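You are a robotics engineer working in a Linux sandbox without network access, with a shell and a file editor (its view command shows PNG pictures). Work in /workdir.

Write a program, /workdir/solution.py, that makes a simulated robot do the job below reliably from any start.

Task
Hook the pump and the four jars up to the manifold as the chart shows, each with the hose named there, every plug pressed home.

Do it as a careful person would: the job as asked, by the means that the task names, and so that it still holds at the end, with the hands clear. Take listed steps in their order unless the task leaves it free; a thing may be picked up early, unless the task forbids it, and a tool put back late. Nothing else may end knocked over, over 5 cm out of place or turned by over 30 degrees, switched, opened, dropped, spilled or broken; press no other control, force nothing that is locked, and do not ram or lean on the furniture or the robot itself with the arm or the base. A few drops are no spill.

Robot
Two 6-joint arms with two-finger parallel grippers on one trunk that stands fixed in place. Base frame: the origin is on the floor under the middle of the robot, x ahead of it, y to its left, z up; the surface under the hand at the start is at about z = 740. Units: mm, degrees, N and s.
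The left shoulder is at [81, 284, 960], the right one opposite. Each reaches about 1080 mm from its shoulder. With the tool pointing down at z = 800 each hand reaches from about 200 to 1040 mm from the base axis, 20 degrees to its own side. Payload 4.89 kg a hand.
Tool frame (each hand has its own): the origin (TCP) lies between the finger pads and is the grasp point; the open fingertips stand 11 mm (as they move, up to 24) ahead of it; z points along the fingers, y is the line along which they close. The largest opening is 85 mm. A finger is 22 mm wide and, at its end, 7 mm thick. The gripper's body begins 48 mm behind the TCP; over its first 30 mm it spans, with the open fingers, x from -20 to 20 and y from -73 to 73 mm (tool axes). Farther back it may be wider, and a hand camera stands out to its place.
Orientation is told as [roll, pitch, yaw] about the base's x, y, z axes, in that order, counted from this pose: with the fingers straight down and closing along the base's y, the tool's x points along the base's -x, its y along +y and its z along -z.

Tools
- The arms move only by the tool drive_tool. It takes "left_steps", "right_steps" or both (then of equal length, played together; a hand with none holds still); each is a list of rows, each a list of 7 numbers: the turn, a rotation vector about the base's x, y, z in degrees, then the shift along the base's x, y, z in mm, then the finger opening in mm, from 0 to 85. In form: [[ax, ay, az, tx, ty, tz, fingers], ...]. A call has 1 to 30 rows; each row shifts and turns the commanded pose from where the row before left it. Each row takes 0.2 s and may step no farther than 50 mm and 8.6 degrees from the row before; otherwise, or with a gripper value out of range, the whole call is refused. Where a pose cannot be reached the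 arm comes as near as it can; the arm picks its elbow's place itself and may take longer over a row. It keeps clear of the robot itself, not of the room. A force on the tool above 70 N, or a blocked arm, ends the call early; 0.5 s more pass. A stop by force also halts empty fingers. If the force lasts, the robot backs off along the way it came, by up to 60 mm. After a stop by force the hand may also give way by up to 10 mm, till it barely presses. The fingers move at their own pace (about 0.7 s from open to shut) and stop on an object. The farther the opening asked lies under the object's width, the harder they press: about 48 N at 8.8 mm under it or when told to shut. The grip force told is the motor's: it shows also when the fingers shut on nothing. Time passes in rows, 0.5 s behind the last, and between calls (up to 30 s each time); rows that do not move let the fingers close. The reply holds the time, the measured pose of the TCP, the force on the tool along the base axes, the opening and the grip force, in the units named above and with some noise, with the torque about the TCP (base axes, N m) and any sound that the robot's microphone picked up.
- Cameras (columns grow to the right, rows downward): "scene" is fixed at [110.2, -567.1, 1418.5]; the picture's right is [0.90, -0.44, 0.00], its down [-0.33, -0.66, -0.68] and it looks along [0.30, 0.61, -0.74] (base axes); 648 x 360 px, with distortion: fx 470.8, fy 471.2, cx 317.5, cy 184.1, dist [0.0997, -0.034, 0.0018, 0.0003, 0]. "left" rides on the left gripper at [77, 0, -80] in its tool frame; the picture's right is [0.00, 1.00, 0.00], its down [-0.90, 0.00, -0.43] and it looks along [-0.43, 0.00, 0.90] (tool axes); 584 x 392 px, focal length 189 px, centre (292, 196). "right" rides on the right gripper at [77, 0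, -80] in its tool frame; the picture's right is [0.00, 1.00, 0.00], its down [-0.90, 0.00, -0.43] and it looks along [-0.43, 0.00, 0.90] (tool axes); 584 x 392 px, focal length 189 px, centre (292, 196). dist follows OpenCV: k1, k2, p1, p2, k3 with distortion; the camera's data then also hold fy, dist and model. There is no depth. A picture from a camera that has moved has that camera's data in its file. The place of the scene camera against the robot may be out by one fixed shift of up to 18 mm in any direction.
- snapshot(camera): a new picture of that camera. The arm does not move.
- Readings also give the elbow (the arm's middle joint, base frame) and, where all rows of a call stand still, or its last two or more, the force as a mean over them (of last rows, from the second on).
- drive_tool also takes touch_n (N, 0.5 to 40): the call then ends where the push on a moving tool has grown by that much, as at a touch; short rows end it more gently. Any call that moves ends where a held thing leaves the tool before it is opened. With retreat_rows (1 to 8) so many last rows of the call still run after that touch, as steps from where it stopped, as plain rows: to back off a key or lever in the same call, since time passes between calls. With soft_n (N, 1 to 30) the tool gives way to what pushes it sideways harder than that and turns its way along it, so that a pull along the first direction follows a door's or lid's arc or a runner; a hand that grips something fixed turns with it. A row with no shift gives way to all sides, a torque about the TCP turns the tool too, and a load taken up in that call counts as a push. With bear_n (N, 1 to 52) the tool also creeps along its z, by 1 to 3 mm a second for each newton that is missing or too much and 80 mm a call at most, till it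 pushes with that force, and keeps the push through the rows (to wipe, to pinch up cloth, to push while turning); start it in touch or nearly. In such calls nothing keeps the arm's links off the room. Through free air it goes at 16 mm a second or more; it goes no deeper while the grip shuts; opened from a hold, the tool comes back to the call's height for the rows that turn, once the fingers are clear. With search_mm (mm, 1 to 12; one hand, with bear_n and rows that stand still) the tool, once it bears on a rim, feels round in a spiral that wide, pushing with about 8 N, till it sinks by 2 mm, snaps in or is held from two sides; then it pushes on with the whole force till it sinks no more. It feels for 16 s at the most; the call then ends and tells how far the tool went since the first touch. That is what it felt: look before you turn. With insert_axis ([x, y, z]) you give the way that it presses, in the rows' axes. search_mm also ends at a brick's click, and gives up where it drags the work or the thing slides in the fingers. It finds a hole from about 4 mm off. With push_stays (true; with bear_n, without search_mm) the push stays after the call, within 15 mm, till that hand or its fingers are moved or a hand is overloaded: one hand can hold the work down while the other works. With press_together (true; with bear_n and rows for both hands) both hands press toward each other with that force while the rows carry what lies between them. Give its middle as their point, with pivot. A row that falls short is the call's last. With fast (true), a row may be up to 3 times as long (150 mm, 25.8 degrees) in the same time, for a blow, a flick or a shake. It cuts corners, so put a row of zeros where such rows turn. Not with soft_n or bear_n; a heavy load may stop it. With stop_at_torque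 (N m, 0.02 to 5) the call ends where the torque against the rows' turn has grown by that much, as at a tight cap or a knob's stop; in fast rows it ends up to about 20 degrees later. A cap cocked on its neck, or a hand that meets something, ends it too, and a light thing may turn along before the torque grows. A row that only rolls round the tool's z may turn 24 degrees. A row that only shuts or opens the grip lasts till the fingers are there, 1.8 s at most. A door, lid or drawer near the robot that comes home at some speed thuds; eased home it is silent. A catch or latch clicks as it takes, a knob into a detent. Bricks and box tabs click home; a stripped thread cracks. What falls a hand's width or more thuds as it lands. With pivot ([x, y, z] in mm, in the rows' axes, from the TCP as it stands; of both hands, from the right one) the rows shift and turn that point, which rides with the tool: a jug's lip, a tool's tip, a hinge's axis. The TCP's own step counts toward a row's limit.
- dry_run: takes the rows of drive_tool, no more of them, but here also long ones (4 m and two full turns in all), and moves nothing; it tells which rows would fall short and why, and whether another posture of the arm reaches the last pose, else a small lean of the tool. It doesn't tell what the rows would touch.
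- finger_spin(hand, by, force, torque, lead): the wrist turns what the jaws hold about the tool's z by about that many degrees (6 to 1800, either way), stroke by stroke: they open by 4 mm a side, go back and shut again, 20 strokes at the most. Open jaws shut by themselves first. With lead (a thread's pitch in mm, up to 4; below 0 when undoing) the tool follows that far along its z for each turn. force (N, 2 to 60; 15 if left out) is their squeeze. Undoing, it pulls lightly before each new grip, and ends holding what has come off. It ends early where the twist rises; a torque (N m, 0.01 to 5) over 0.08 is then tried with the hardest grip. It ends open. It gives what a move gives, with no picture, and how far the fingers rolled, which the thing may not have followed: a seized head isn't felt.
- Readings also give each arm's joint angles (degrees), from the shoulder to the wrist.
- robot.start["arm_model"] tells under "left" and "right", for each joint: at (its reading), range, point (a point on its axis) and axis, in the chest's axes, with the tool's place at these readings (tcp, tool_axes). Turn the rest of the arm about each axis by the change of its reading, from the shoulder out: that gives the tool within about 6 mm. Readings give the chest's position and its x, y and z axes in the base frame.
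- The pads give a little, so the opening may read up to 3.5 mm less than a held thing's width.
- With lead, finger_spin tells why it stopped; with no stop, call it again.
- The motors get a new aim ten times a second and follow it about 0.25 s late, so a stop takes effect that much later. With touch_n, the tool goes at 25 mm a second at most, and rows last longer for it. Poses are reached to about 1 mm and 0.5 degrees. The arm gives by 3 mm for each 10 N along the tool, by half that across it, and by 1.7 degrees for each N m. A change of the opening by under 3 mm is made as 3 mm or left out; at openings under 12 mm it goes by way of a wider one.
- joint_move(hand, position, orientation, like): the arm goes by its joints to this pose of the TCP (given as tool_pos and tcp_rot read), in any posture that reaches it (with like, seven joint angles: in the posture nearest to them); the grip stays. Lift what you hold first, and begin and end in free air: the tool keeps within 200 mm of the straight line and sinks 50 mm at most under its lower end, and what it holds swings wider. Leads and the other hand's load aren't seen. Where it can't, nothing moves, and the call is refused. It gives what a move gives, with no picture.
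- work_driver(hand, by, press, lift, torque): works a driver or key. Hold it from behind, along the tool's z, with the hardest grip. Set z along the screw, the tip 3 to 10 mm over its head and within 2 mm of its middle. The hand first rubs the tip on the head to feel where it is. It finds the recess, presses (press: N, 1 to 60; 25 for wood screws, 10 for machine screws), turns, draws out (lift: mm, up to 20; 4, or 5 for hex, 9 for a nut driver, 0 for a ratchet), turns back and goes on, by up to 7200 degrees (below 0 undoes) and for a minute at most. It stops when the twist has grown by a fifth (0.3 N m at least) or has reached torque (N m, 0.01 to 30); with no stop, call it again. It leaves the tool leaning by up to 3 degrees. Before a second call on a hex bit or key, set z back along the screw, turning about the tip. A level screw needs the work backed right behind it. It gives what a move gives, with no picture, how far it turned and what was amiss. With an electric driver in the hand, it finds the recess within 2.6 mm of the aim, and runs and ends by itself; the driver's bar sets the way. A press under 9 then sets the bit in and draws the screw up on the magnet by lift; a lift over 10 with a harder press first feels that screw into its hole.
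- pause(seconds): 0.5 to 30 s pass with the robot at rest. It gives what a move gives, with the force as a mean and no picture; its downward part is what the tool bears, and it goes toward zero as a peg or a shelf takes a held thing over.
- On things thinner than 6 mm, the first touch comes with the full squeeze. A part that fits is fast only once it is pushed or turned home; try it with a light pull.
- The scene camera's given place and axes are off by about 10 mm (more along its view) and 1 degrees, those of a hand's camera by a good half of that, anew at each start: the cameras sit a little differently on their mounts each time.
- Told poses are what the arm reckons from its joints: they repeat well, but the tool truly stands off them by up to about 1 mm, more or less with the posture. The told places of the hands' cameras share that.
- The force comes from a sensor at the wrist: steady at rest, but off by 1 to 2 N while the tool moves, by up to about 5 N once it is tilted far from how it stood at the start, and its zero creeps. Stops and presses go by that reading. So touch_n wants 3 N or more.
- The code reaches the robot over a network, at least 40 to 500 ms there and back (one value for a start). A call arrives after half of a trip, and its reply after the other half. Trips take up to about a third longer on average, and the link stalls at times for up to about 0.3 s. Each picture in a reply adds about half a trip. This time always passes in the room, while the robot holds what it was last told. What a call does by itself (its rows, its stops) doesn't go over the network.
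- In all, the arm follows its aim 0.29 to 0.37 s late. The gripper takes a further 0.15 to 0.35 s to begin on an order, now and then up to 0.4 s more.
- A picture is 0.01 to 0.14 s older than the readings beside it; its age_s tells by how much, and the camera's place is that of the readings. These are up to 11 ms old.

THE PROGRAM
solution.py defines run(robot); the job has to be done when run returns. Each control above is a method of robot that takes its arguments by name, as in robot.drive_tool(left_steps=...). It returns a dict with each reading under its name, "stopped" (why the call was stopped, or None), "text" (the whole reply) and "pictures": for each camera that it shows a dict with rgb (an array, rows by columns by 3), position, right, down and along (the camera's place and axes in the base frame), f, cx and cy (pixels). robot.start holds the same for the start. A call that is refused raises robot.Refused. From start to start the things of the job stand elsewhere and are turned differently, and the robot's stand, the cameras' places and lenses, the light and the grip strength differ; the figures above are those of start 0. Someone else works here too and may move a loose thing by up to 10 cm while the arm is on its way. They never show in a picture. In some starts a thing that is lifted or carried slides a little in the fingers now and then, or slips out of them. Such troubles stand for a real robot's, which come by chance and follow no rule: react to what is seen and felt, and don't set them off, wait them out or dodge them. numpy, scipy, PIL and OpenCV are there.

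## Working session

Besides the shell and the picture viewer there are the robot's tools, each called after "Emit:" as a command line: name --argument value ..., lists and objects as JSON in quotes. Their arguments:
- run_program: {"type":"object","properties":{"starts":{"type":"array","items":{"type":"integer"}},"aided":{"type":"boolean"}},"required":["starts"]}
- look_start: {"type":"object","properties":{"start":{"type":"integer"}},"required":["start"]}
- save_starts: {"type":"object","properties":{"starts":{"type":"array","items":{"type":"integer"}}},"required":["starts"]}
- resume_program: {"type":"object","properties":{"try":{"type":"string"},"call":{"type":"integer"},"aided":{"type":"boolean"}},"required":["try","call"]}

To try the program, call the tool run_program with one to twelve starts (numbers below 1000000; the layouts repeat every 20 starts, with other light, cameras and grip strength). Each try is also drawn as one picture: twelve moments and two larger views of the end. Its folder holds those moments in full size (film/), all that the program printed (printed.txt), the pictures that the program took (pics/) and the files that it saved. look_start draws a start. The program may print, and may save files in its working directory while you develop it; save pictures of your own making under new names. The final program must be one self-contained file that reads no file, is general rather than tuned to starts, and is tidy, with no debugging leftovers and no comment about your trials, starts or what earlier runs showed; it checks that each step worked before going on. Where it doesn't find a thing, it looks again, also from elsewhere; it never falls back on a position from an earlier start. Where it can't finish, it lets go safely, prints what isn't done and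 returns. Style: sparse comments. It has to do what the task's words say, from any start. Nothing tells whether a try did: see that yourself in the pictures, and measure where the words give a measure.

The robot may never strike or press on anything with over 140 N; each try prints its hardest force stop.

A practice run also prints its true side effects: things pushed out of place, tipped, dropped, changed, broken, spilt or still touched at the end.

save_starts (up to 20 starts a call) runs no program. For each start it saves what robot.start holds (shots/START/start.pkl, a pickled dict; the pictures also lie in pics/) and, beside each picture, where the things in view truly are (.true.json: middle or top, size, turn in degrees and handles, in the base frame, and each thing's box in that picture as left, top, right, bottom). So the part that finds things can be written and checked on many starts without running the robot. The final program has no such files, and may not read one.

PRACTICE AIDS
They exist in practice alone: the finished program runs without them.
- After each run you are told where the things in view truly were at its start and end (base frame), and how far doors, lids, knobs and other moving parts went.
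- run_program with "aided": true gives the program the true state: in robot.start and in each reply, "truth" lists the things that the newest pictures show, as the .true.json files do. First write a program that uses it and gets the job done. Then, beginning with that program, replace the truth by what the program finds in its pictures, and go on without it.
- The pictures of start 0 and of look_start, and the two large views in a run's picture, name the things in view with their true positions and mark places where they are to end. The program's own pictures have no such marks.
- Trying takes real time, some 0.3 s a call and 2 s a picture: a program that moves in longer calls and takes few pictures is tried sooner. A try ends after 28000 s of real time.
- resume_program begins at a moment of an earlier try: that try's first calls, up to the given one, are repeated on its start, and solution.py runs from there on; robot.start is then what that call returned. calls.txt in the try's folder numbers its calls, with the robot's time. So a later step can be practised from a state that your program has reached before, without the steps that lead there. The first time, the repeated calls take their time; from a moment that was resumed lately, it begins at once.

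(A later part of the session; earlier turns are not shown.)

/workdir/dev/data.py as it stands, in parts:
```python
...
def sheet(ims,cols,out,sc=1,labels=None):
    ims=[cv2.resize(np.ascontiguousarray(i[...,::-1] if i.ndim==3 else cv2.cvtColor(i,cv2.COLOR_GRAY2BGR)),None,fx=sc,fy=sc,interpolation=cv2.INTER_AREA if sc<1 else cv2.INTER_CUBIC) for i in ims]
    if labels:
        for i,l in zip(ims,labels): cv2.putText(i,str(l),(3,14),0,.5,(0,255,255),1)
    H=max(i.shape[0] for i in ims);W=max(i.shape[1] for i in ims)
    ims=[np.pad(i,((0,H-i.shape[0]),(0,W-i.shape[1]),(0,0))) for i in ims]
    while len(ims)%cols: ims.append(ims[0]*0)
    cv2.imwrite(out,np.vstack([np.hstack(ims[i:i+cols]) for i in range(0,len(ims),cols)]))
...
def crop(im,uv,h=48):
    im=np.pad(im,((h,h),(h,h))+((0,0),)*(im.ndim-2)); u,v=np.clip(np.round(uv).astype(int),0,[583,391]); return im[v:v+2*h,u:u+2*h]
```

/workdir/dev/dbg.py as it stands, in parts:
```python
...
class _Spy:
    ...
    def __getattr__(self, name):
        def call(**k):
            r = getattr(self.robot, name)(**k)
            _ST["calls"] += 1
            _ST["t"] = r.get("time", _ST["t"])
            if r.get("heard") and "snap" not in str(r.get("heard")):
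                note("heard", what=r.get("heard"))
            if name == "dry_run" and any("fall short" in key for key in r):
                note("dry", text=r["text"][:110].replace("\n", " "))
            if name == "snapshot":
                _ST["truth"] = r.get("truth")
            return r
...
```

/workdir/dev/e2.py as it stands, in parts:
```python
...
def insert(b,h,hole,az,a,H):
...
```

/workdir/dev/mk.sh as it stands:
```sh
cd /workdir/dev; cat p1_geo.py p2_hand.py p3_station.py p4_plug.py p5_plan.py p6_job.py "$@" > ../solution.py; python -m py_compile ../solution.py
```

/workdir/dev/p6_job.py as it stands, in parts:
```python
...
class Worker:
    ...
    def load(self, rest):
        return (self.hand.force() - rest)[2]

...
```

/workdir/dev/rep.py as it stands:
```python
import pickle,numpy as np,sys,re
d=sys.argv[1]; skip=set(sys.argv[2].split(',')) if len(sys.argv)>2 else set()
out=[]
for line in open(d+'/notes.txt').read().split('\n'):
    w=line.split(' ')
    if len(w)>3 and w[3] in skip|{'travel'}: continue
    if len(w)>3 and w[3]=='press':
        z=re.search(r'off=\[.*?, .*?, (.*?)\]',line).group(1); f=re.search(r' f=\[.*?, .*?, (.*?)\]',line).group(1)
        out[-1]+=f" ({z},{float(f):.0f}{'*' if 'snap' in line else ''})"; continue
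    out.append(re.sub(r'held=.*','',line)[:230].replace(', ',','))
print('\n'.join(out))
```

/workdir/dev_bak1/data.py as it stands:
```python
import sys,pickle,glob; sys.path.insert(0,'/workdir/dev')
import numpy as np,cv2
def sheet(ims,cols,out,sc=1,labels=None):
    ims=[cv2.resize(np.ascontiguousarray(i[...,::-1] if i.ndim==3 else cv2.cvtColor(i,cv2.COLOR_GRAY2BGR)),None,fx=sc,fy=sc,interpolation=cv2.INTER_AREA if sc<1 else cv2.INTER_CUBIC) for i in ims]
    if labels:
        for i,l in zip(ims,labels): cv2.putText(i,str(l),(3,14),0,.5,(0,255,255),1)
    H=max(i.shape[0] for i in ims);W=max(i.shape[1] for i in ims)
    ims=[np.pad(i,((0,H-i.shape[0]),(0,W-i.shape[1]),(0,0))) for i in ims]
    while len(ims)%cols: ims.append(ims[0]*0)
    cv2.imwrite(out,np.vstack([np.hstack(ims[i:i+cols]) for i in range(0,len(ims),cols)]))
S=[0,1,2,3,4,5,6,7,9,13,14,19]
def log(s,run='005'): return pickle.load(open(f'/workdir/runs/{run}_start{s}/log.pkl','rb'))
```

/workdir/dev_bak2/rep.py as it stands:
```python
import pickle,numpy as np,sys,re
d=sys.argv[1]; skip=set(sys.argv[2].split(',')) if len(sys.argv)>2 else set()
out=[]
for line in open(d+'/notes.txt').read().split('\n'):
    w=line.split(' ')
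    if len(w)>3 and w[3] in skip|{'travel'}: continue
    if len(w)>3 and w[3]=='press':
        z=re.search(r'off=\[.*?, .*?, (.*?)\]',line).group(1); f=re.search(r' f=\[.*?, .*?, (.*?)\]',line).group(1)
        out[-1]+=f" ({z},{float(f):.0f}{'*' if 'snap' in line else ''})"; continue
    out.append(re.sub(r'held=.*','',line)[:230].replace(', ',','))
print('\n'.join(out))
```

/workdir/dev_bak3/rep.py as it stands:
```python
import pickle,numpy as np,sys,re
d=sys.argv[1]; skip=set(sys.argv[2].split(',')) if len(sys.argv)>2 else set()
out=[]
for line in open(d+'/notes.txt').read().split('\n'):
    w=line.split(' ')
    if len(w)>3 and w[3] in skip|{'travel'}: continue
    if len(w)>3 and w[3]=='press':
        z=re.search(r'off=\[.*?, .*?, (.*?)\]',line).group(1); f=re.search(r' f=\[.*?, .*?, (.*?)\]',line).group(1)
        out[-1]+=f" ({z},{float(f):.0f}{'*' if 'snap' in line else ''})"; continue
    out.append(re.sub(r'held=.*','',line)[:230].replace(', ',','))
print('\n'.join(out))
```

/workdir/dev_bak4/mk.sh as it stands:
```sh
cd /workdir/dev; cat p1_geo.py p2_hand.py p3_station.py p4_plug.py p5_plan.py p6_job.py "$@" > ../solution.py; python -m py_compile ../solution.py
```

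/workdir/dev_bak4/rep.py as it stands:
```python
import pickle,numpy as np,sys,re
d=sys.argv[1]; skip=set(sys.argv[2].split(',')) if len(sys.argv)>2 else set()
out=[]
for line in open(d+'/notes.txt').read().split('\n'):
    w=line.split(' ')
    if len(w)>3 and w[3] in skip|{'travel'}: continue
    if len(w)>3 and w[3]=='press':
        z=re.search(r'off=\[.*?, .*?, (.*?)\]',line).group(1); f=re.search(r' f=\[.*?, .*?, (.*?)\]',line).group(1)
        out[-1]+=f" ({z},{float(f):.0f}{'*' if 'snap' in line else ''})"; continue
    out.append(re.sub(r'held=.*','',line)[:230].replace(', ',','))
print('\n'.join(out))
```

View /workdir/runs/020_start1558/film.png

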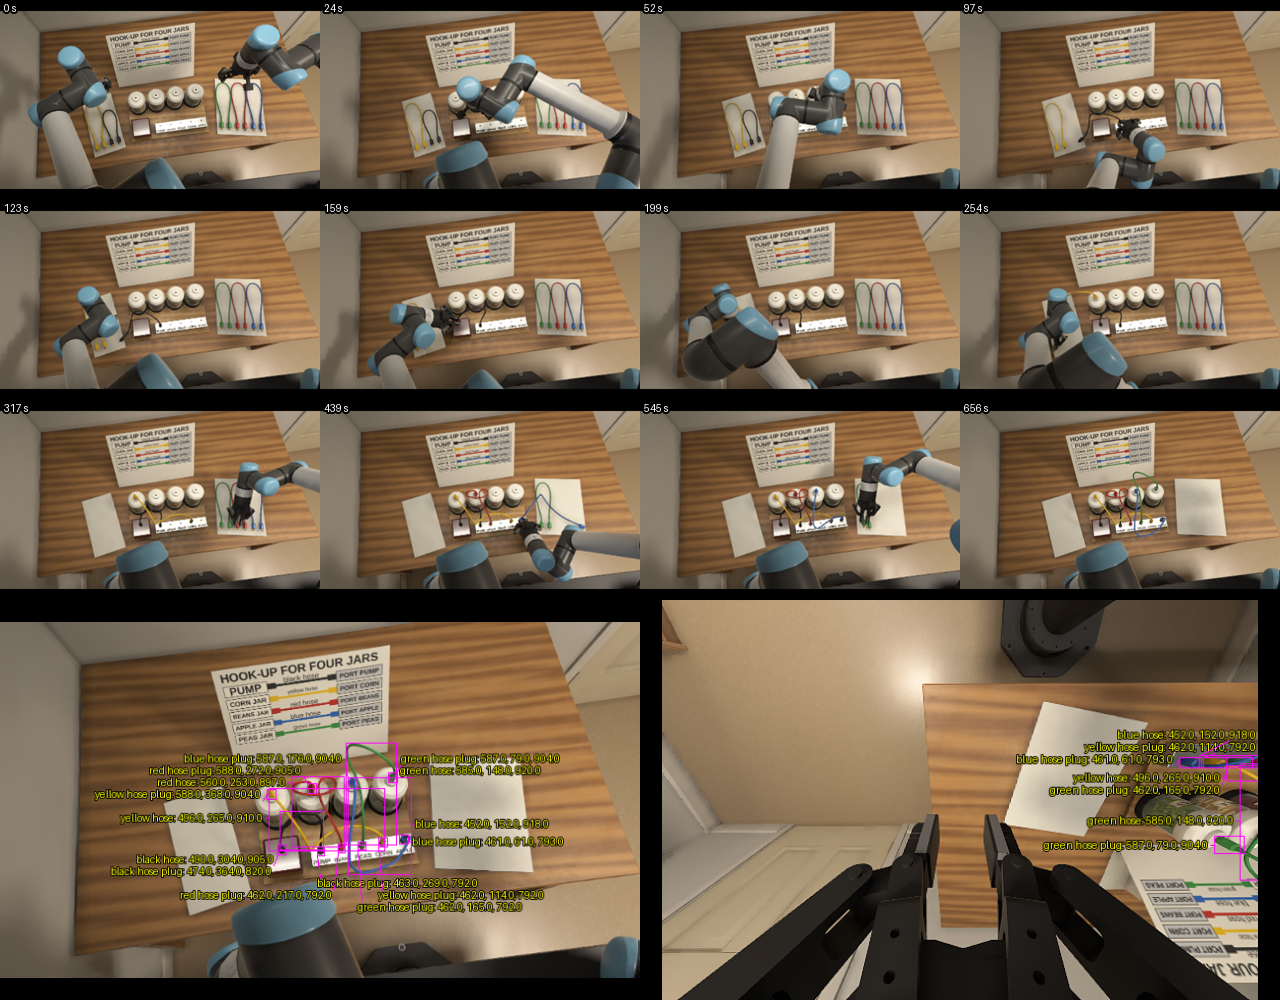

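Emit:
run_program --starts '[2601,2622,2644,2665,2688,2710,2731,2754,2776,2797]'

```text
start 2601: the program ran to its end; ended at 718 s after 425 calls; force stops 0; side effects: none; picture: runs/021_start2601/film.png
truly, at the start (base frame, mm): black hose middle [463.0, 495.0, 753.0]; black hose plug middle [358.0, 509.0, 756.0], turned 40.0 degrees; black hose plug middle [360.0, 471.0, 756.0], turned -35.0 degrees; yellow hose middle [493.0, 573.0, 752.0]; yellow hose plug middle [354.0, 585.0, 756.0], turned 16.0 degrees; yellow hose plug middle [356.0, 547.0, 756.0], turned -11.0 degrees; red hose middle [481.0, -139.0, 752.0]; red hose plug middle [342.0, -121.0, 756.0], turned 10.0 degrees; red hose plug middle [343.0, -159.0, 756.0], turned -9.0 degrees; blue hose middle [481.0, -218.0, 752.0]; blue hose plug middle [343.0, -199.0, 756.0], turned 11.0 degrees; blue hose plug middle [343.0, -237.0, 756.0], turned -13.0 degrees; green hose middle [480.0, -60.0, 752.0]; green hose plug middle [342.0, -43.0, 756.0], turned 14.0 degrees; green hose plug middle [342.0, -81.0, 756.0], turned -10.0 degrees; corn jar with adapter middle [532.0, 367.0, 825.0], turned -85.0 degrees
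truly, at the end (base frame, mm): black hose middle [436.0, 296.0, 907.0]; black hose plug middle [417.0, 258.0, 792.0], turned -146.0 degrees; yellow hose middle [446.0, 267.0, 911.0]; yellow hose plug middle [431.0, 103.0, 792.0], turned 115.0 degrees; yellow hose plug middle [533.0, 367.0, 904.0], turned -103.0 degrees; red hose middle [478.0, 290.0, 944.0]; red hose plug middle [421.0, 206.0, 792.0], turned -175.0 degrees; red hose plug middle [541.0, 272.0, 904.0], turned -70.0 degrees; blue hose middle [530.0, 155.0, 884.0]; blue hose plug middle [435.0, 51.0, 792.0], turned 179.0 degrees; blue hose plug middle [550.0, 176.0, 904.0], turned 3.0 degrees; green hose middle [496.0, 125.0, 902.0]; green hose plug middle [426.0, 154.0, 792.0], turned -175.0 degrees; green hose plug middle [559.0, 81.0, 904.0], turned -15.0 degrees
All ten plugs have snapped home.

start 2622: the program ran to its end; ended at 825 s after 456 calls; force stops 0; side effects: none; picture: runs/021_start2622/film.png
truly, at the start (base frame, mm): black hose middle [419.0, 601.0, 753.0]; black hose plug middle [315.0, 617.0, 756.0], turned 38.0 degrees; black hose plug middle [316.0, 579.0, 756.0], turned -36.0 degrees; yellow hose middle [451.0, 678.0, 752.0]; yellow hose plug middle [313.0, 693.0, 756.0], turned 15.0 degrees; yellow hose plug middle [314.0, 655.0, 756.0], turned -12.0 degrees; red hose middle [455.0, -32.0, 752.0]; red hose plug middle [316.0, -23.0, 756.0], turned 14.0 degrees; red hose plug middle [318.0, -61.0, 756.0], turned -6.0 degrees; blue hose middle [460.0, -111.0, 752.0]; blue hose plug middle [321.0, -101.0, 756.0], turned 14.0 degrees; blue hose plug middle [324.0, -139.0, 756.0], turned -9.0 degrees; green hose middle [449.0, 47.0, 752.0];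 green hose plug middle [310.0, 55.0, 756.0], turned 17.0 degrees; green hose plug middle [313.0, 17.0, 756.0], turned -7.0 degrees; peas jar with adapter middle [504.0, 181.0, 825.0], turned -90.0 degrees
truly, at the end (base frame, mm): black hose middle [388.0, 409.0, 909.0]; black hose plug middle [390.0, 465.0, 820.0], turned 130.0 degrees; black hose plug middle [379.0, 370.0, 792.0], turned -112.0 degrees; yellow hose middle [405.0, 378.0, 904.0]; yellow hose plug middle [379.0, 214.0, 792.0], turned 151.0 degrees; red hose middle [425.0, 393.0, 955.0]; red hose plug middle [379.0, 318.0, 792.0], turned -160.0 degrees; red hose plug middle [504.0, 373.0, 904.0], turned -79.0 degrees; blue hose middle [484.0, 258.0, 884.0]; blue hose plug middle [379.0, 162.0, 792.0], turned 180.0 degrees; blue hose plug middle [504.0, 278.0, 904.0], turned 0.0 degrees; green hose middle [500.0, 238.0, 898.0]; green hose plug middle [379.0, 266.0, 792.0], turned -180.0 degrees; green hose plug middle [505.0, 181.0, 904.0], turned -19.0 degrees
All ten plugs have snapped home.

start 2644: the program ran to its end; ended at 674 s after 421 calls; force stops 0; side effects: none; picture: runs/021_start2644/film.png
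truly, at the start (base frame, mm): black hose middle [399.0, 452.0, 753.0]; black hose plug middle [293.0, 460.0, 756.0], turned 43.0 degrees; black hose plug middle [297.0, 422.0, 756.0], turned -31.0 degrees; yellow hose middle [424.0, 531.0, 752.0]; yellow hose plug middle [285.0, 535.0, 756.0], turned 20.0 degrees; yellow hose plug middle [289.0, 498.0, 756.0], turned -7.0 degrees; red hose middle [416.0, -176.0, 752.0]; red hose plug middle [278.0, -155.0, 756.0], turned 9.0 degrees; red hose plug middle [278.0, -193.0, 756.0], turned -10.0 degrees; blue hose middle [415.0, -255.0, 752.0]; blue hose plug middle [278.0, -233.0, 756.0], turned 10.0 degrees; blue hose plug middle [277.0, -271.0, 756.0], turned -14.0 degrees; green hose middle [417.0, -96.0, 752.0]; green hose plug middle [279.0, -77.0, 756.0], turned 13.0 degrees; green hose plug middle [279.0, -115.0, 756.0], turned -11.0 degrees; corn jar with adapter middle [504.0, 319.0, 825.0], turned -90.0 degrees
truly, at the end (base frame, mm): black hose middle [400.0, 256.0, 907.0]; black hose plug middle [390.0, 315.0, 820.0], turned 120.0 degrees; black hose plug middle [379.0, 220.0, 792.0], turned -151.0 degrees; yellow hose middle [407.0, 229.0, 907.0]; yellow hose plug middle [379.0, 64.0, 792.0], turned 124.0 degrees; yellow hose plug middle [504.0, 319.0, 904.0], turned -109.0 degrees; red hose middle [441.0, 247.0, 946.0]; red hose plug middle [379.0, 168.0, 792.0], turned -180.0 degrees; blue hose middle [412.0, 136.0, 909.0]; blue hose plug middle [379.0, 12.0, 792.0], turned 180.0 degrees; blue hose plug middle [504.0, 128.0, 904.0], turned -1.0 degrees; green hose middle [491.0, 100.0, 919.0]; green hose plug middle [379.0, 116.0, 792.0], turned -180.0 degrees; green hose plug middle [504.0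, 32.0, 904.0], turned -19.0 degrees
All ten plugs have snapped home.

start 2665: the program ran to its end; ended at 610 s after 411 calls; force stops 0; side effects: none; picture: runs/021_start2665/film.png
truly, at the start (base frame, mm): black hose middle [430.0, 505.0, 753.0]; black hose plug middle [325.0, 520.0, 756.0], turned 39.0 degrees; black hose plug middle [327.0, 482.0, 756.0], turned -35.0 degrees; yellow hose middle [460.0, 583.0, 752.0]; yellow hose plug middle [322.0, 596.0, 756.0], turned 16.0 degrees; yellow hose plug middle [324.0, 558.0, 756.0], turned -11.0 degrees; red hose middle [435.0, -122.0, 752.0]; red hose plug middle [296.0, -113.0, 756.0], turned 14.0 degrees; red hose plug middle [299.0, -151.0, 756.0], turned -6.0 degrees; blue hose middle [441.0, -201.0, 752.0]; blue hose plug middle [302.0, -191.0, 756.0], turned 15.0 degrees; blue hose plug middle [305.0, -229.0, 756.0], turned -9.0 degrees; green hose middle [429.0, -43.0, 752.0]; green hose plug middle [290.0, -35.0, 756.0], turned 17.0 degrees; green hose plug middle [293.0, -73.0, 756.0], turned -7.0 degrees; peas jar with adapter middle [511.0, 80.0, 825.0], turned -90.0 degrees
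truly, at the end (base frame, mm): black hose middle [394.0, 306.0, 909.0]; black hose plug middle [387.0, 269.0, 792.0], turned -141.0 degrees; yellow hose middle [412.0, 276.0, 904.0]; yellow hose plug middle [387.0, 113.0, 792.0], turned 121.0 degrees; yellow hose plug middle [512.0, 368.0, 904.0], turned -108.0 degrees; red hose middle [432.0, 295.0, 952.0]; red hose plug middle [387.0, 217.0, 792.0], turned -179.0 degrees; red hose plug middle [512.0, 272.0, 904.0], turned -69.0 degrees; blue hose middle [420.0, 185.0, 908.0]; blue hose plug middle [386.0, 61.0, 792.0], turned -179.0 degrees; blue hose plug middle [512.0, 175.0, 904.0], turned -1.0 degrees; green hose middle [500.0, 148.0, 918.0]; green hose plug middle [387.0, 165.0, 792.0], turned 180.0 degrees; green hose plug middle [511.0, 80.0, 904.0], turned -21.0 degrees
All ten plugs have snapped home.

start 2688: the program ran to its end; ended at 783 s after 445 calls; force stops 0; side effects: none; picture: runs/021_start2688/film.png
truly, at the start (base frame, mm): black hose middle [514.0, 591.0, 753.0]; black hose plug middle [411.0, 614.0, 756.0], turned 35.0 degrees; black hose plug middle [410.0, 576.0, 756.0], turned -40.0 degrees; yellow hose middle [551.0, 666.0, 752.0]; yellow hose plug middle [414.0, 690.0, 756.0], turned 11.0 degrees; yellow hose plug middle [413.0, 652.0, 756.0], turned -16.0 degrees; red hose middle [548.0, -25.0, 752.0]; red hose plug middle [409.0, -13.0, 756.0], turned 12.0 degrees; red hose plug middle [410.0, -51.0, 756.0], turned -7.0 degrees; blue hose middle [551.0, -104.0, 752.0]; blue hose plug middle [412.0, -91.0, 756.0], turned 13.0 degrees; blue hose plug middle [414.0, -128.0, 756.0], turned -11.0 degrees; green hose middle [544.0, 54.0, 752.0];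 green hose plug middle [405.0, 65.0, 756.0], turned 16.0 degrees; green hose plug middle [407.0, 27.0, 756.0], turned -8.0 degrees; short hose board middle [526.0, 628.0, 744.0], turned -92.0 degrees
truly, at the end (base frame, mm): black hose middle [499.0, 406.0, 907.0]; black hose plug middle [490.0, 465.0, 820.0], turned 120.0 degrees; black hose plug middle [479.0, 370.0, 792.0], turned -141.0 degrees; yellow hose middle [507.0, 382.0, 903.0]; yellow hose plug middle [479.0, 214.0, 792.0], turned 141.0 degrees; yellow hose plug middle [604.0, 469.0, 904.0], turned -108.0 degrees; red hose middle [539.0, 399.0, 947.0]; red hose plug middle [479.0, 318.0, 792.0], turned -160.0 degrees; red hose plug middle [604.0, 373.0, 904.0], turned -71.0 degrees; blue hose middle [582.0, 258.0, 881.0]; blue hose plug middle [479.0, 162.0, 792.0], turned 180.0 degrees; blue hose plug middle [604.0, 277.0, 904.0], turned 0.0 degrees; green hose middle [598.0, 237.0, 897.0]; green hose plug middle [479.0, 266.0, 792.0], turned 180.0 degrees; green hose plug middle [604.0, 181.0, 904.0], turned -20.0 degrees
All ten plugs have snapped home.

start 2710: the program ran to its end; ended at 628 s after 393 calls; force stops 0; side effects: none; picture: runs/021_start2710/film.png
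truly, at the start (base frame, mm): black hose middle [437.0, 511.0, 753.0]; black hose plug middle [332.0, 520.0, 756.0], turned 42.0 degrees; black hose plug middle [336.0, 482.0, 756.0], turned -32.0 degrees; yellow hose middle [464.0, 589.0, 752.0]; yellow hose plug middle [325.0, 596.0, 756.0], turned 19.0 degrees; yellow hose plug middle [329.0, 558.0, 756.0], turned -8.0 degrees; red hose middle [475.0, -124.0, 752.0]; red hose plug middle [336.0, -111.0, 756.0], turned 12.0 degrees; red hose plug middle [337.0, -149.0, 756.0], turned -8.0 degrees; blue hose middle [478.0, -203.0, 752.0]; blue hose plug middle [339.0, -189.0, 756.0], turned 13.0 degrees; blue hose plug middle [340.0, -227.0, 756.0], turned -11.0 degrees; green hose middle [471.0, -45.0, 752.0]; green hose plug middle [333.0, -33.0, 756.0], turned 16.0 degrees; green hose plug middle [334.0, -71.0, 756.0], turned -8.0 degrees; corn jar with adapter middle [554.0, 369.0, 825.0], turned -90.0 degrees
truly, at the end (base frame, mm): black hose middle [451.0, 307.0, 907.0]; black hose plug middle [440.0, 365.0, 820.0], turned 118.0 degrees; black hose plug middle [429.0, 270.0, 792.0], turned -141.0 degrees; yellow hose middle [457.0, 280.0, 905.0]; yellow hose plug middle [429.0, 114.0, 792.0], turned 122.0 degrees; yellow hose plug middle [554.0, 369.0, 904.0], turned -108.0 degrees; red hose middle [492.0, 298.0, 945.0]; red hose plug middle [429.0, 218.0, 792.0], turned 180.0 degrees; red hose plug middle [554.0, 273.0, 904.0], turned -71.0 degrees; blue hose middle [463.0, 185.0, 909.0]; blue hose plug middle [429.0, 62.0, 792.0], turned 180.0 degrees; blue hose plug middle [555.0, 177.0, 904.0], turned 0.0 degrees; green hose middle [543.0, 148.0, 918.0]; green hose plug middle [429.0, 166.0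, 792.0], turned -180.0 degrees; green hose plug middle [554.0, 81.0, 904.0], turned -21.0 degrees
All ten plugs have snapped home.

start 2731: the program ran to its end; ended at 645 s after 426 calls; force stops 0; side effects: none; picture: runs/021_start2731/film.png
truly, at the start (base frame, mm): black hose middle [434.0, 461.0, 753.0]; black hose plug middle [329.0, 475.0, 756.0], turned 40.0 degrees; black hose plug middle [331.0, 437.0, 756.0], turned -34.0 degrees; yellow hose middle [464.0, 539.0, 752.0]; yellow hose plug middle [325.0, 551.0, 756.0], turned 16.0 degrees; yellow hose plug middle [327.0, 513.0, 756.0], turned -11.0 degrees; red hose middle [502.0, -179.0, 752.0]; red hose plug middle [363.0, -170.0, 756.0], turned 14.0 degrees; red hose plug middle [365.0, -208.0, 756.0], turned -6.0 degrees; blue hose middle [507.0, -258.0, 752.0]; blue hose plug middle [368.0, -248.0, 756.0], turned 15.0 degrees; blue hose plug middle [371.0, -286.0, 756.0], turned -9.0 degrees; green hose middle [496.0, -100.0, 752.0]; green hose plug middle [357.0, -92.0, 756.0], turned 17.0 degrees; green hose plug middle [360.0, -130.0, 756.0], turned -7.0 degrees; peas jar with adapter middle [567.0, 32.0, 825.0], turned -87.0 degrees
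truly, at the end (base frame, mm): black hose middle [439.0, 251.0, 908.0]; black hose plug middle [440.0, 310.0, 820.0], turned 122.0 degrees; black hose plug middle [434.0, 215.0, 792.0], turned -158.0 degrees; yellow hose middle [459.0, 216.0, 912.0]; yellow hose plug middle [441.0, 59.0, 792.0], turned 124.0 degrees; yellow hose plug middle [554.0, 319.0, 904.0], turned -106.0 degrees; red hose middle [477.0, 229.0, 963.0]; red hose plug middle [436.0, 163.0, 792.0], turned -176.0 degrees; red hose plug middle [558.0, 224.0, 904.0], turned -68.0 degrees; blue hose middle [469.0, 131.0, 911.0]; blue hose plug middle [443.0, 7.0, 792.0], turned -177.0 degrees; blue hose plug middle [563.0, 128.0, 904.0], turned 2.0 degrees; green hose middle [520.0, 99.0, 921.0]; green hose plug middle [438.0, 111.0, 793.0], turned -177.0 degrees; green hose plug middle [568.0, 31.0, 904.0], turned -18.0 degrees; long hose board middle [478.0, -181.0, 744.0], turned -86.0 degrees
All ten plugs have snapped home.

start 2754: the program ran to its end; ended at 768 s after 427 calls; force stops 0; side effects: none; picture: runs/021_start2754/film.png
truly, at the start (base frame, mm): black hose middle [390.0, 500.0, 753.0]; black hose plug middle [285.0, 514.0, 756.0], turned 40.0 degrees; black hose plug middle [287.0, 476.0, 756.0], turned -34.0 degrees; yellow hose middle [419.0, 578.0, 752.0]; yellow hose plug middle [281.0, 590.0, 756.0], turned 17.0 degrees; yellow hose plug middle [283.0, 552.0, 756.0], turned -11.0 degrees; red hose middle [420.0, -142.0, 752.0]; red hose plug middle [281.0, -126.0, 756.0], turned 11.0 degrees; red hose plug middle [282.0, -164.0, 756.0], turned -8.0 degrees; blue hose middle [421.0, -221.0, 752.0]; blue hose plug middle [283.0, -204.0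, 756.0], turned 12.0 degrees; blue hose plug middle [284.0, -242.0, 756.0], turned -12.0 degrees; green hose middle [417.0, -63.0, 752.0]; green hose plug middle [279.0, -48.0, 756.0], turned 15.0 degrees; green hose plug middle [280.0, -86.0, 756.0], turned -9.0 degrees; peas jar with adapter middle [504.0, 81.0, 825.0], turned -90.0 degrees
truly, at the end (base frame, mm): black hose middle [401.0, 306.0, 907.0]; black hose plug middle [390.0, 365.0, 820.0], turned 120.0 degrees; black hose plug middle [379.0, 270.0, 792.0], turned -141.0 degrees; yellow hose middle [407.0, 278.0, 905.0]; yellow hose plug middle [379.0, 114.0, 792.0], turned 121.0 degrees; yellow hose plug middle [504.0, 369.0, 904.0], turned -108.0 degrees; red hose middle [442.0, 296.0, 946.0]; red hose plug middle [379.0, 218.0, 792.0], turned 180.0 degrees; red hose plug middle [504.0, 273.0, 904.0], turned -71.0 degrees; blue hose middle [483.0, 157.0, 885.0]; blue hose plug middle [379.0, 62.0, 792.0], turned 176.0 degrees; blue hose plug middle [504.0, 177.0, 904.0], turned 1.0 degrees; green hose middle [465.0, 147.0, 904.0]; green hose plug middle [379.0, 166.0, 793.0], turned -179.0 degrees; green hose plug middle [503.0, 81.0, 904.0], turned -21.0 degrees
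All ten plugs have snapped home.

start 2776: the program ran to its end; ended at 771 s after 455 calls; force stops 0; side effects: none; picture: runs/021_start2776/film.png
truly, at the start (base frame, mm): black hose middle [457.0, 548.0, 753.0]; black hose plug middle [352.0, 559.0, 756.0], turned 41.0 degrees; black hose plug middle [355.0, 521.0, 756.0], turned -33.0 degrees; yellow hose middle [486.0, 626.0, 752.0]; yellow hose plug middle [347.0, 635.0, 756.0], turned 17.0 degrees; yellow hose plug middle [349.0, 597.0, 756.0], turned -10.0 degrees; red hose middle [488.0, -101.0, 752.0]; red hose plug middle [354.0, -63.0, 756.0], turned 2.0 degrees; red hose plug middle [348.0, -101.0, 756.0], turned -18.0 degrees; blue hose middle [477.0, -179.0, 752.0]; blue hose plug middle [343.0, -140.0, 756.0], turned 2.0 degrees; blue hose plug middle [338.0, -178.0, 756.0], turned -21.0 degrees; green hose middle [499.0, -23.0, 752.0]; green hose plug middle [365.0, 14.0, 756.0], turned 5.0 degrees; green hose plug middle [359.0, -23.0, 756.0], turned -19.0 degrees; corn jar with adapter middle [554.0, 419.0, 825.0], turned -90.0 degrees
truly, at the end (base frame, mm): black hose middle [436.0, 357.0, 909.0]; black hose plug middle [440.0, 415.0, 820.0], turned 121.0 degrees; black hose plug middle [429.0, 320.0, 792.0], turned -132.0 degrees; yellow hose middle [455.0, 327.0, 906.0]; yellow hose plug middle [429.0, 164.0, 792.0], turned 132.0 degrees; yellow hose plug middle [554.0, 419.0, 904.0], turned -106.0 degrees; red hose middle [473.0, 345.0, 953.0]; red hose plug middle [429.0, 268.0, 792.0], turned -170.0 degrees; red hose plug middle [554.0, 323.0, 904.0], turned -69.0 degrees; blue hose middle [462.0, 236.0, 908.0]; blue hose plug middle [429.0,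 112.0, 792.0], turned -179.0 degrees; blue hose plug middle [554.0, 228.0, 904.0], turned 0.0 degrees; green hose middle [508.0, 201.0, 921.0]; green hose plug middle [429.0, 216.0, 792.0], turned -179.0 degrees; green hose plug middle [555.0, 131.0, 904.0], turned -19.0 degrees
All ten plugs have snapped home.

start 2797: the program ran to its end; ended at 689 s after 414 calls; force stops 1, the hardest at 70 N; side effects: none; picture: runs/021_start2797/film.png
truly, at the start (base frame, mm): black hose middle [463.0, 505.0, 753.0]; black hose plug middle [357.0, 511.0, 756.0], turned 44.0 degrees; black hose plug middle [362.0, 473.0, 756.0], turned -31.0 degrees; yellow hose middle [487.0, 584.0, 752.0]; yellow hose plug middle [349.0, 587.0, 756.0], turned 20.0 degrees; yellow hose plug middle [353.0, 549.0, 756.0], turned -7.0 degrees; red hose middle [491.0, -161.0, 752.0]; red hose plug middle [357.0, -122.0, 756.0], turned 1.0 degrees; red hose plug middle [352.0, -159.0, 756.0], turned -18.0 degrees; blue hose middle [480.0, -239.0, 752.0]; blue hose plug middle [346.0, -199.0, 756.0], turned 2.0 degrees; blue hose plug middle [340.0, -236.0, 756.0], turned -22.0 degrees; green hose middle [503.0, -82.0, 752.0]; green hose plug middle [369.0, -44.0, 756.0], turned 5.0 degrees; green hose plug middle [363.0, -82.0, 756.0], turned -19.0 degrees; corn jar with adapter middle [554.0, 369.0, 825.0], turned -90.0 degrees
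truly, at the end (base frame, mm): black hose middle [438.0, 306.0, 908.0]; black hose plug middle [440.0, 365.0, 820.0], turned 119.0 degrees; black hose plug middle [429.0, 270.0, 792.0], turned -141.0 degrees; yellow hose middle [457.0, 269.0, 915.0]; yellow hose plug middle [429.0, 114.0, 792.0], turned 121.0 degrees; yellow hose plug middle [554.0, 369.0, 904.0], turned -109.0 degrees; red hose middle [473.0, 278.0, 963.0]; red hose plug middle [429.0, 218.0, 792.0], turned -180.0 degrees; red hose plug middle [554.0, 273.0, 904.0], turned -71.0 degrees; blue hose middle [460.0, 186.0, 908.0]; blue hose plug middle [429.0, 62.0, 792.0], turned -179.0 degrees; blue hose plug middle [554.0, 177.0, 904.0], turned -1.0 degrees; green hose middle [509.0, 150.0, 921.0]; green hose plug middle [429.0, 166.0, 792.0], turned 180.0 degrees; green hose plug middle [554.0, 81.0, 904.0], turned -20.0 degrees
All ten plugs have snapped home.
```

```bash
cd /workdir/runs; ls 021_start2601/film | tail -4; ls 021_start2601/pics | tail -3; grep -n -i "force on the tool\|passed its limit\|stopped by force\|limit" 021_start2797/calls.txt | cut -c1-220 | head; sed -n 1,3p 021_start2797/calls.txt | cut -c1-250; for d in 020_* 021_*; do echo -n "${d#*start}:$(grep -ci 'thud' $d/calls.txt)/$(grep -ci snap\\b $d/calls.txt) "; done
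```

```text
08_405s.png
09_503s.png
10_664s.png
11_718s.png
442_right.png
448_right.json
448_right.png
1 0.1 s dry_run
2 3.2 s drive_tool
3 3.4 s dry_run
1400:0/0 1423:0/0 1447:0/0 1469:0/0 1492:0/0 1513:0/0 1535:0/0 1558:0/0 1566:0/0 1579:0/0 2601:0/0 2622:0/0 2644:0/0 2665:0/0 2688:0/0 2710:0/0 2731:0/0 2754:0/0 2776:0/0 2797:0/0 
```

```bash
cd /workdir/runs; awk '{print $4,$5,$6,$7,$8,$9}' 021_start2797/calls.txt | sort | uniq -c | sort -rn | head; python - <<'E'
import sys; sys.path.insert(0,'/workdir/dev')
from data import *
import json,os
ims=[];lab=[]
for s,pt in ((2601,[419,353,826]),(2622,[504,469,910]),(2644,[504,223,910]),(2665,[398,364,826])):
    d=f'/workdir/runs/021_start{s}'; c=[]
    for f in sorted(glob.glob(d+'/pics/*.json')):
        if 'true' in f or 'scene' in f: continue
        j=json.load(open(f)); j=j.get('camera',j) if 'position' not in j else j
        q=np.array([j['right'],j['down'],j['along']])@(np.array(pt)-j['position'])
        uv=np.array([j['cx'],j['cy']])+j['f']*q[:2]/max(q[2],1)
        if q[2]>40 and 25<uv[0]<560 and 20<uv[1]<(300 if abs(uv[0]-292)>150 else 190): c.append((f,uv,q[2]))
    for f,uv,z in c[-4:]:
        ims.append(crop(cv2.imread(f[:-5]+'.png')[...,::-1],uv,50)); lab.append(f'{s} {os.path.basename(f)[:-5]}')
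    while len(ims)%4: ims.append(ims[-1]*0); lab.append('')
sheet(ims,4,'/workdir/v.png',3,lab)
E
```

```text
    275 drive_tool     
     72 dry_run     
     67 snapshot     
```

View /workdir/v.png

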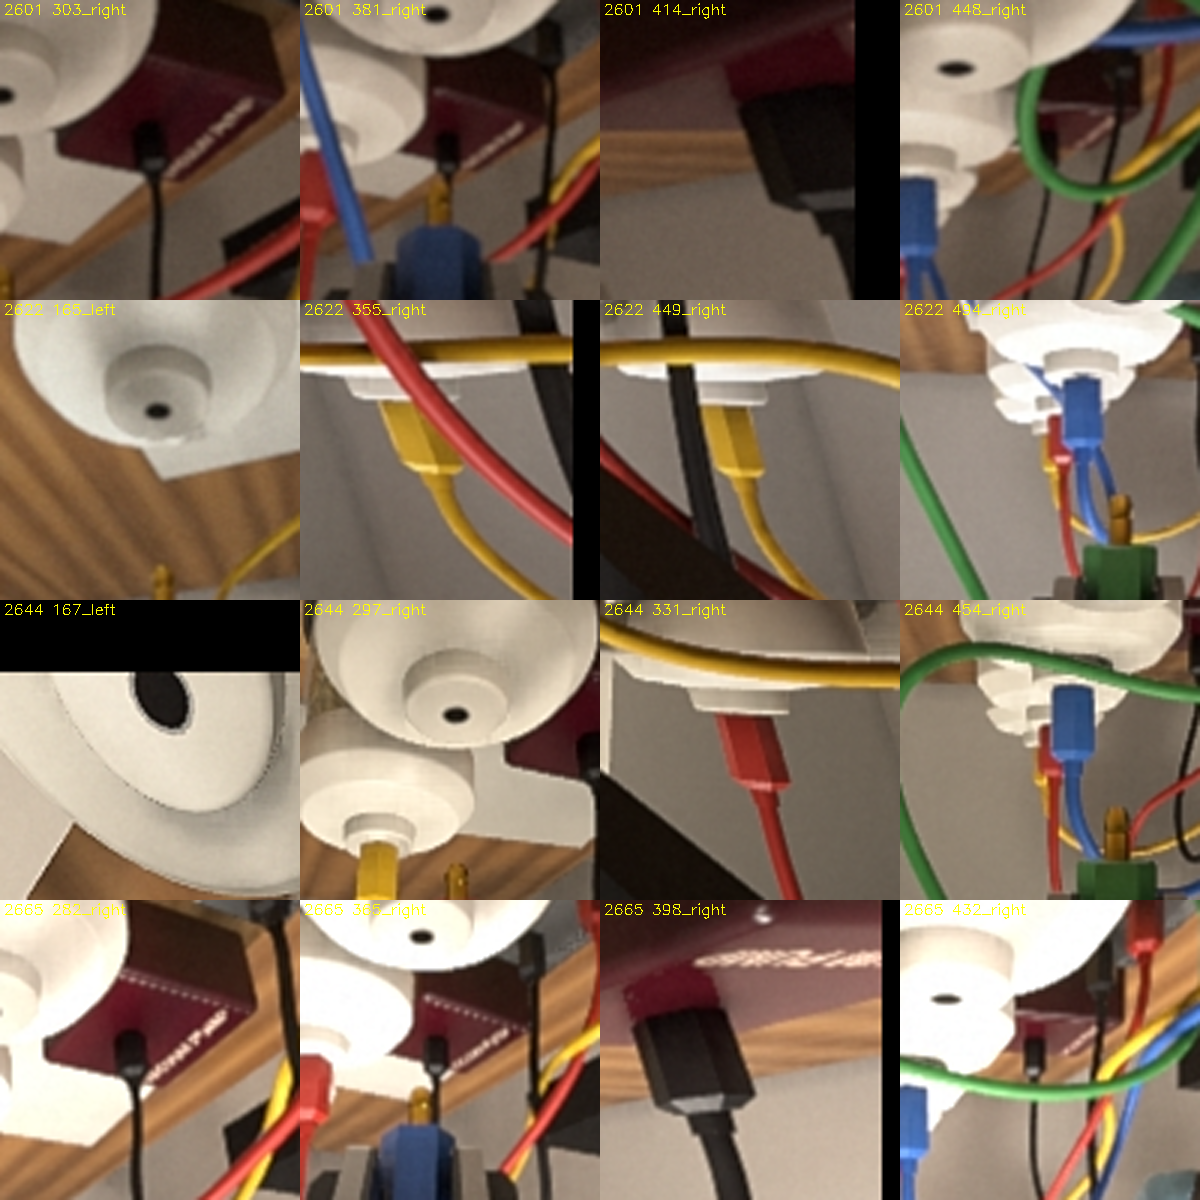

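```bash
cd /workdir/dev; sed 's/^            if name == "snapshot":/            if "limit" in str(r.get("stopped")):\n                note("FORCE", text=str(r.get("stopped"))[:120])\n            if name == "snapshot":/' dbg.py > dbg_f.py; sh mk.sh dbg_f.py && grep -c FORCE ../solution.py
```

```text
1
```

Emit:
run_program --starts '[2797]' --aided true

```text
start 2797: the program ran to its end; ended at 701 s after 426 calls; force stops 0; side effects: none; picture: runs/022_start2797/film.png
truly, at the start (base frame, mm): black hose middle [463.0, 505.0, 753.0]; black hose plug middle [357.0, 511.0, 756.0], turned 44.0 degrees; black hose plug middle [362.0, 473.0, 756.0], turned -31.0 degrees; yellow hose middle [487.0, 584.0, 752.0]; yellow hose plug middle [349.0, 587.0, 756.0], turned 20.0 degrees; yellow hose plug middle [353.0, 549.0, 756.0], turned -7.0 degrees; red hose middle [491.0, -161.0, 752.0]; red hose plug middle [357.0, -122.0, 756.0], turned 1.0 degrees; red hose plug middle [352.0, -159.0, 756.0], turned -18.0 degrees; blue hose middle [480.0, -239.0, 752.0]; blue hose plug middle [346.0, -199.0, 756.0], turned 2.0 degrees; blue hose plug middle [340.0, -236.0, 756.0], turned -22.0 degrees; green hose middle [503.0, -82.0, 752.0]; green hose plug middle [369.0, -44.0, 756.0], turned 5.0 degrees; green hose plug middle [363.0, -82.0, 756.0], turned -19.0 degrees; corn jar with adapter middle [554.0, 369.0, 825.0], turned -90.0 degrees
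truly, at the end (base frame, mm): black hose middle [437.0, 306.0, 908.0]; black hose plug middle [440.0, 365.0, 820.0], turned 120.0 degrees; black hose plug middle [429.0, 270.0, 792.0], turned -141.0 degrees; yellow hose middle [456.0, 270.0, 914.0]; yellow hose plug middle [429.0, 114.0, 792.0], turned 121.0 degrees; yellow hose plug middle [554.0, 369.0, 904.0], turned -108.0 degrees; red hose middle [471.0, 274.0, 965.0]; red hose plug middle [429.0, 218.0, 792.0], turned 179.0 degrees; red hose plug middle [554.0, 273.0, 904.0], turned -71.0 degrees; blue hose middle [460.0, 185.0, 908.0]; blue hose plug middle [429.0, 62.0, 792.0], turned 180.0 degrees; blue hose plug middle [554.0, 177.0, 904.0], turned -1.0 degrees; green hose middle [509.0, 150.0, 921.0]; green hose plug middle [429.0, 166.0, 792.0], turned -180.0 degrees; green hose plug middle [554.0, 81.0, 904.0], turned -20.0 degrees
All ten plugs have snapped home.
troubles []
```

```bash
cd /workdir; cp dev/final_v1.py solution.py; md5sum solution.py runs/021_start2797/solution.py; d=$(ls -d runs/022_start2797); python dev/rep.py $d dry,found,hole,pregrasp,down,grasp | grep -B1 -A2 FORCE | cut -c1-220; echo --; python dev/rep.py $d | grep shoulder | sed -E 's/off=\[[^]]*\]//' | cut -c1-160
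```

```text
a56bb13383cd4df5c75d2527a3de1dc8  solution.py
a56bb13383cd4df5c75d2527a3de1dc8  runs/021_start2797/solution.py
--
c120 t192 p28 shoulder  stands=True (7.8,13) (7.4,27) (3.5,28*) (3.1,36)
c233 t382 p46 shoulder  stands=True (8.4,8) (8.1,16) (7.8,23) (7.6,30) (7.4,38) (6.8,46) (1.8,48*) (1.1,53)
c281 t462 p52 shoulder  stands=True (9.1,8) (8.7,15) (8.4,22) (4.0,23*) (3.9,28)
```

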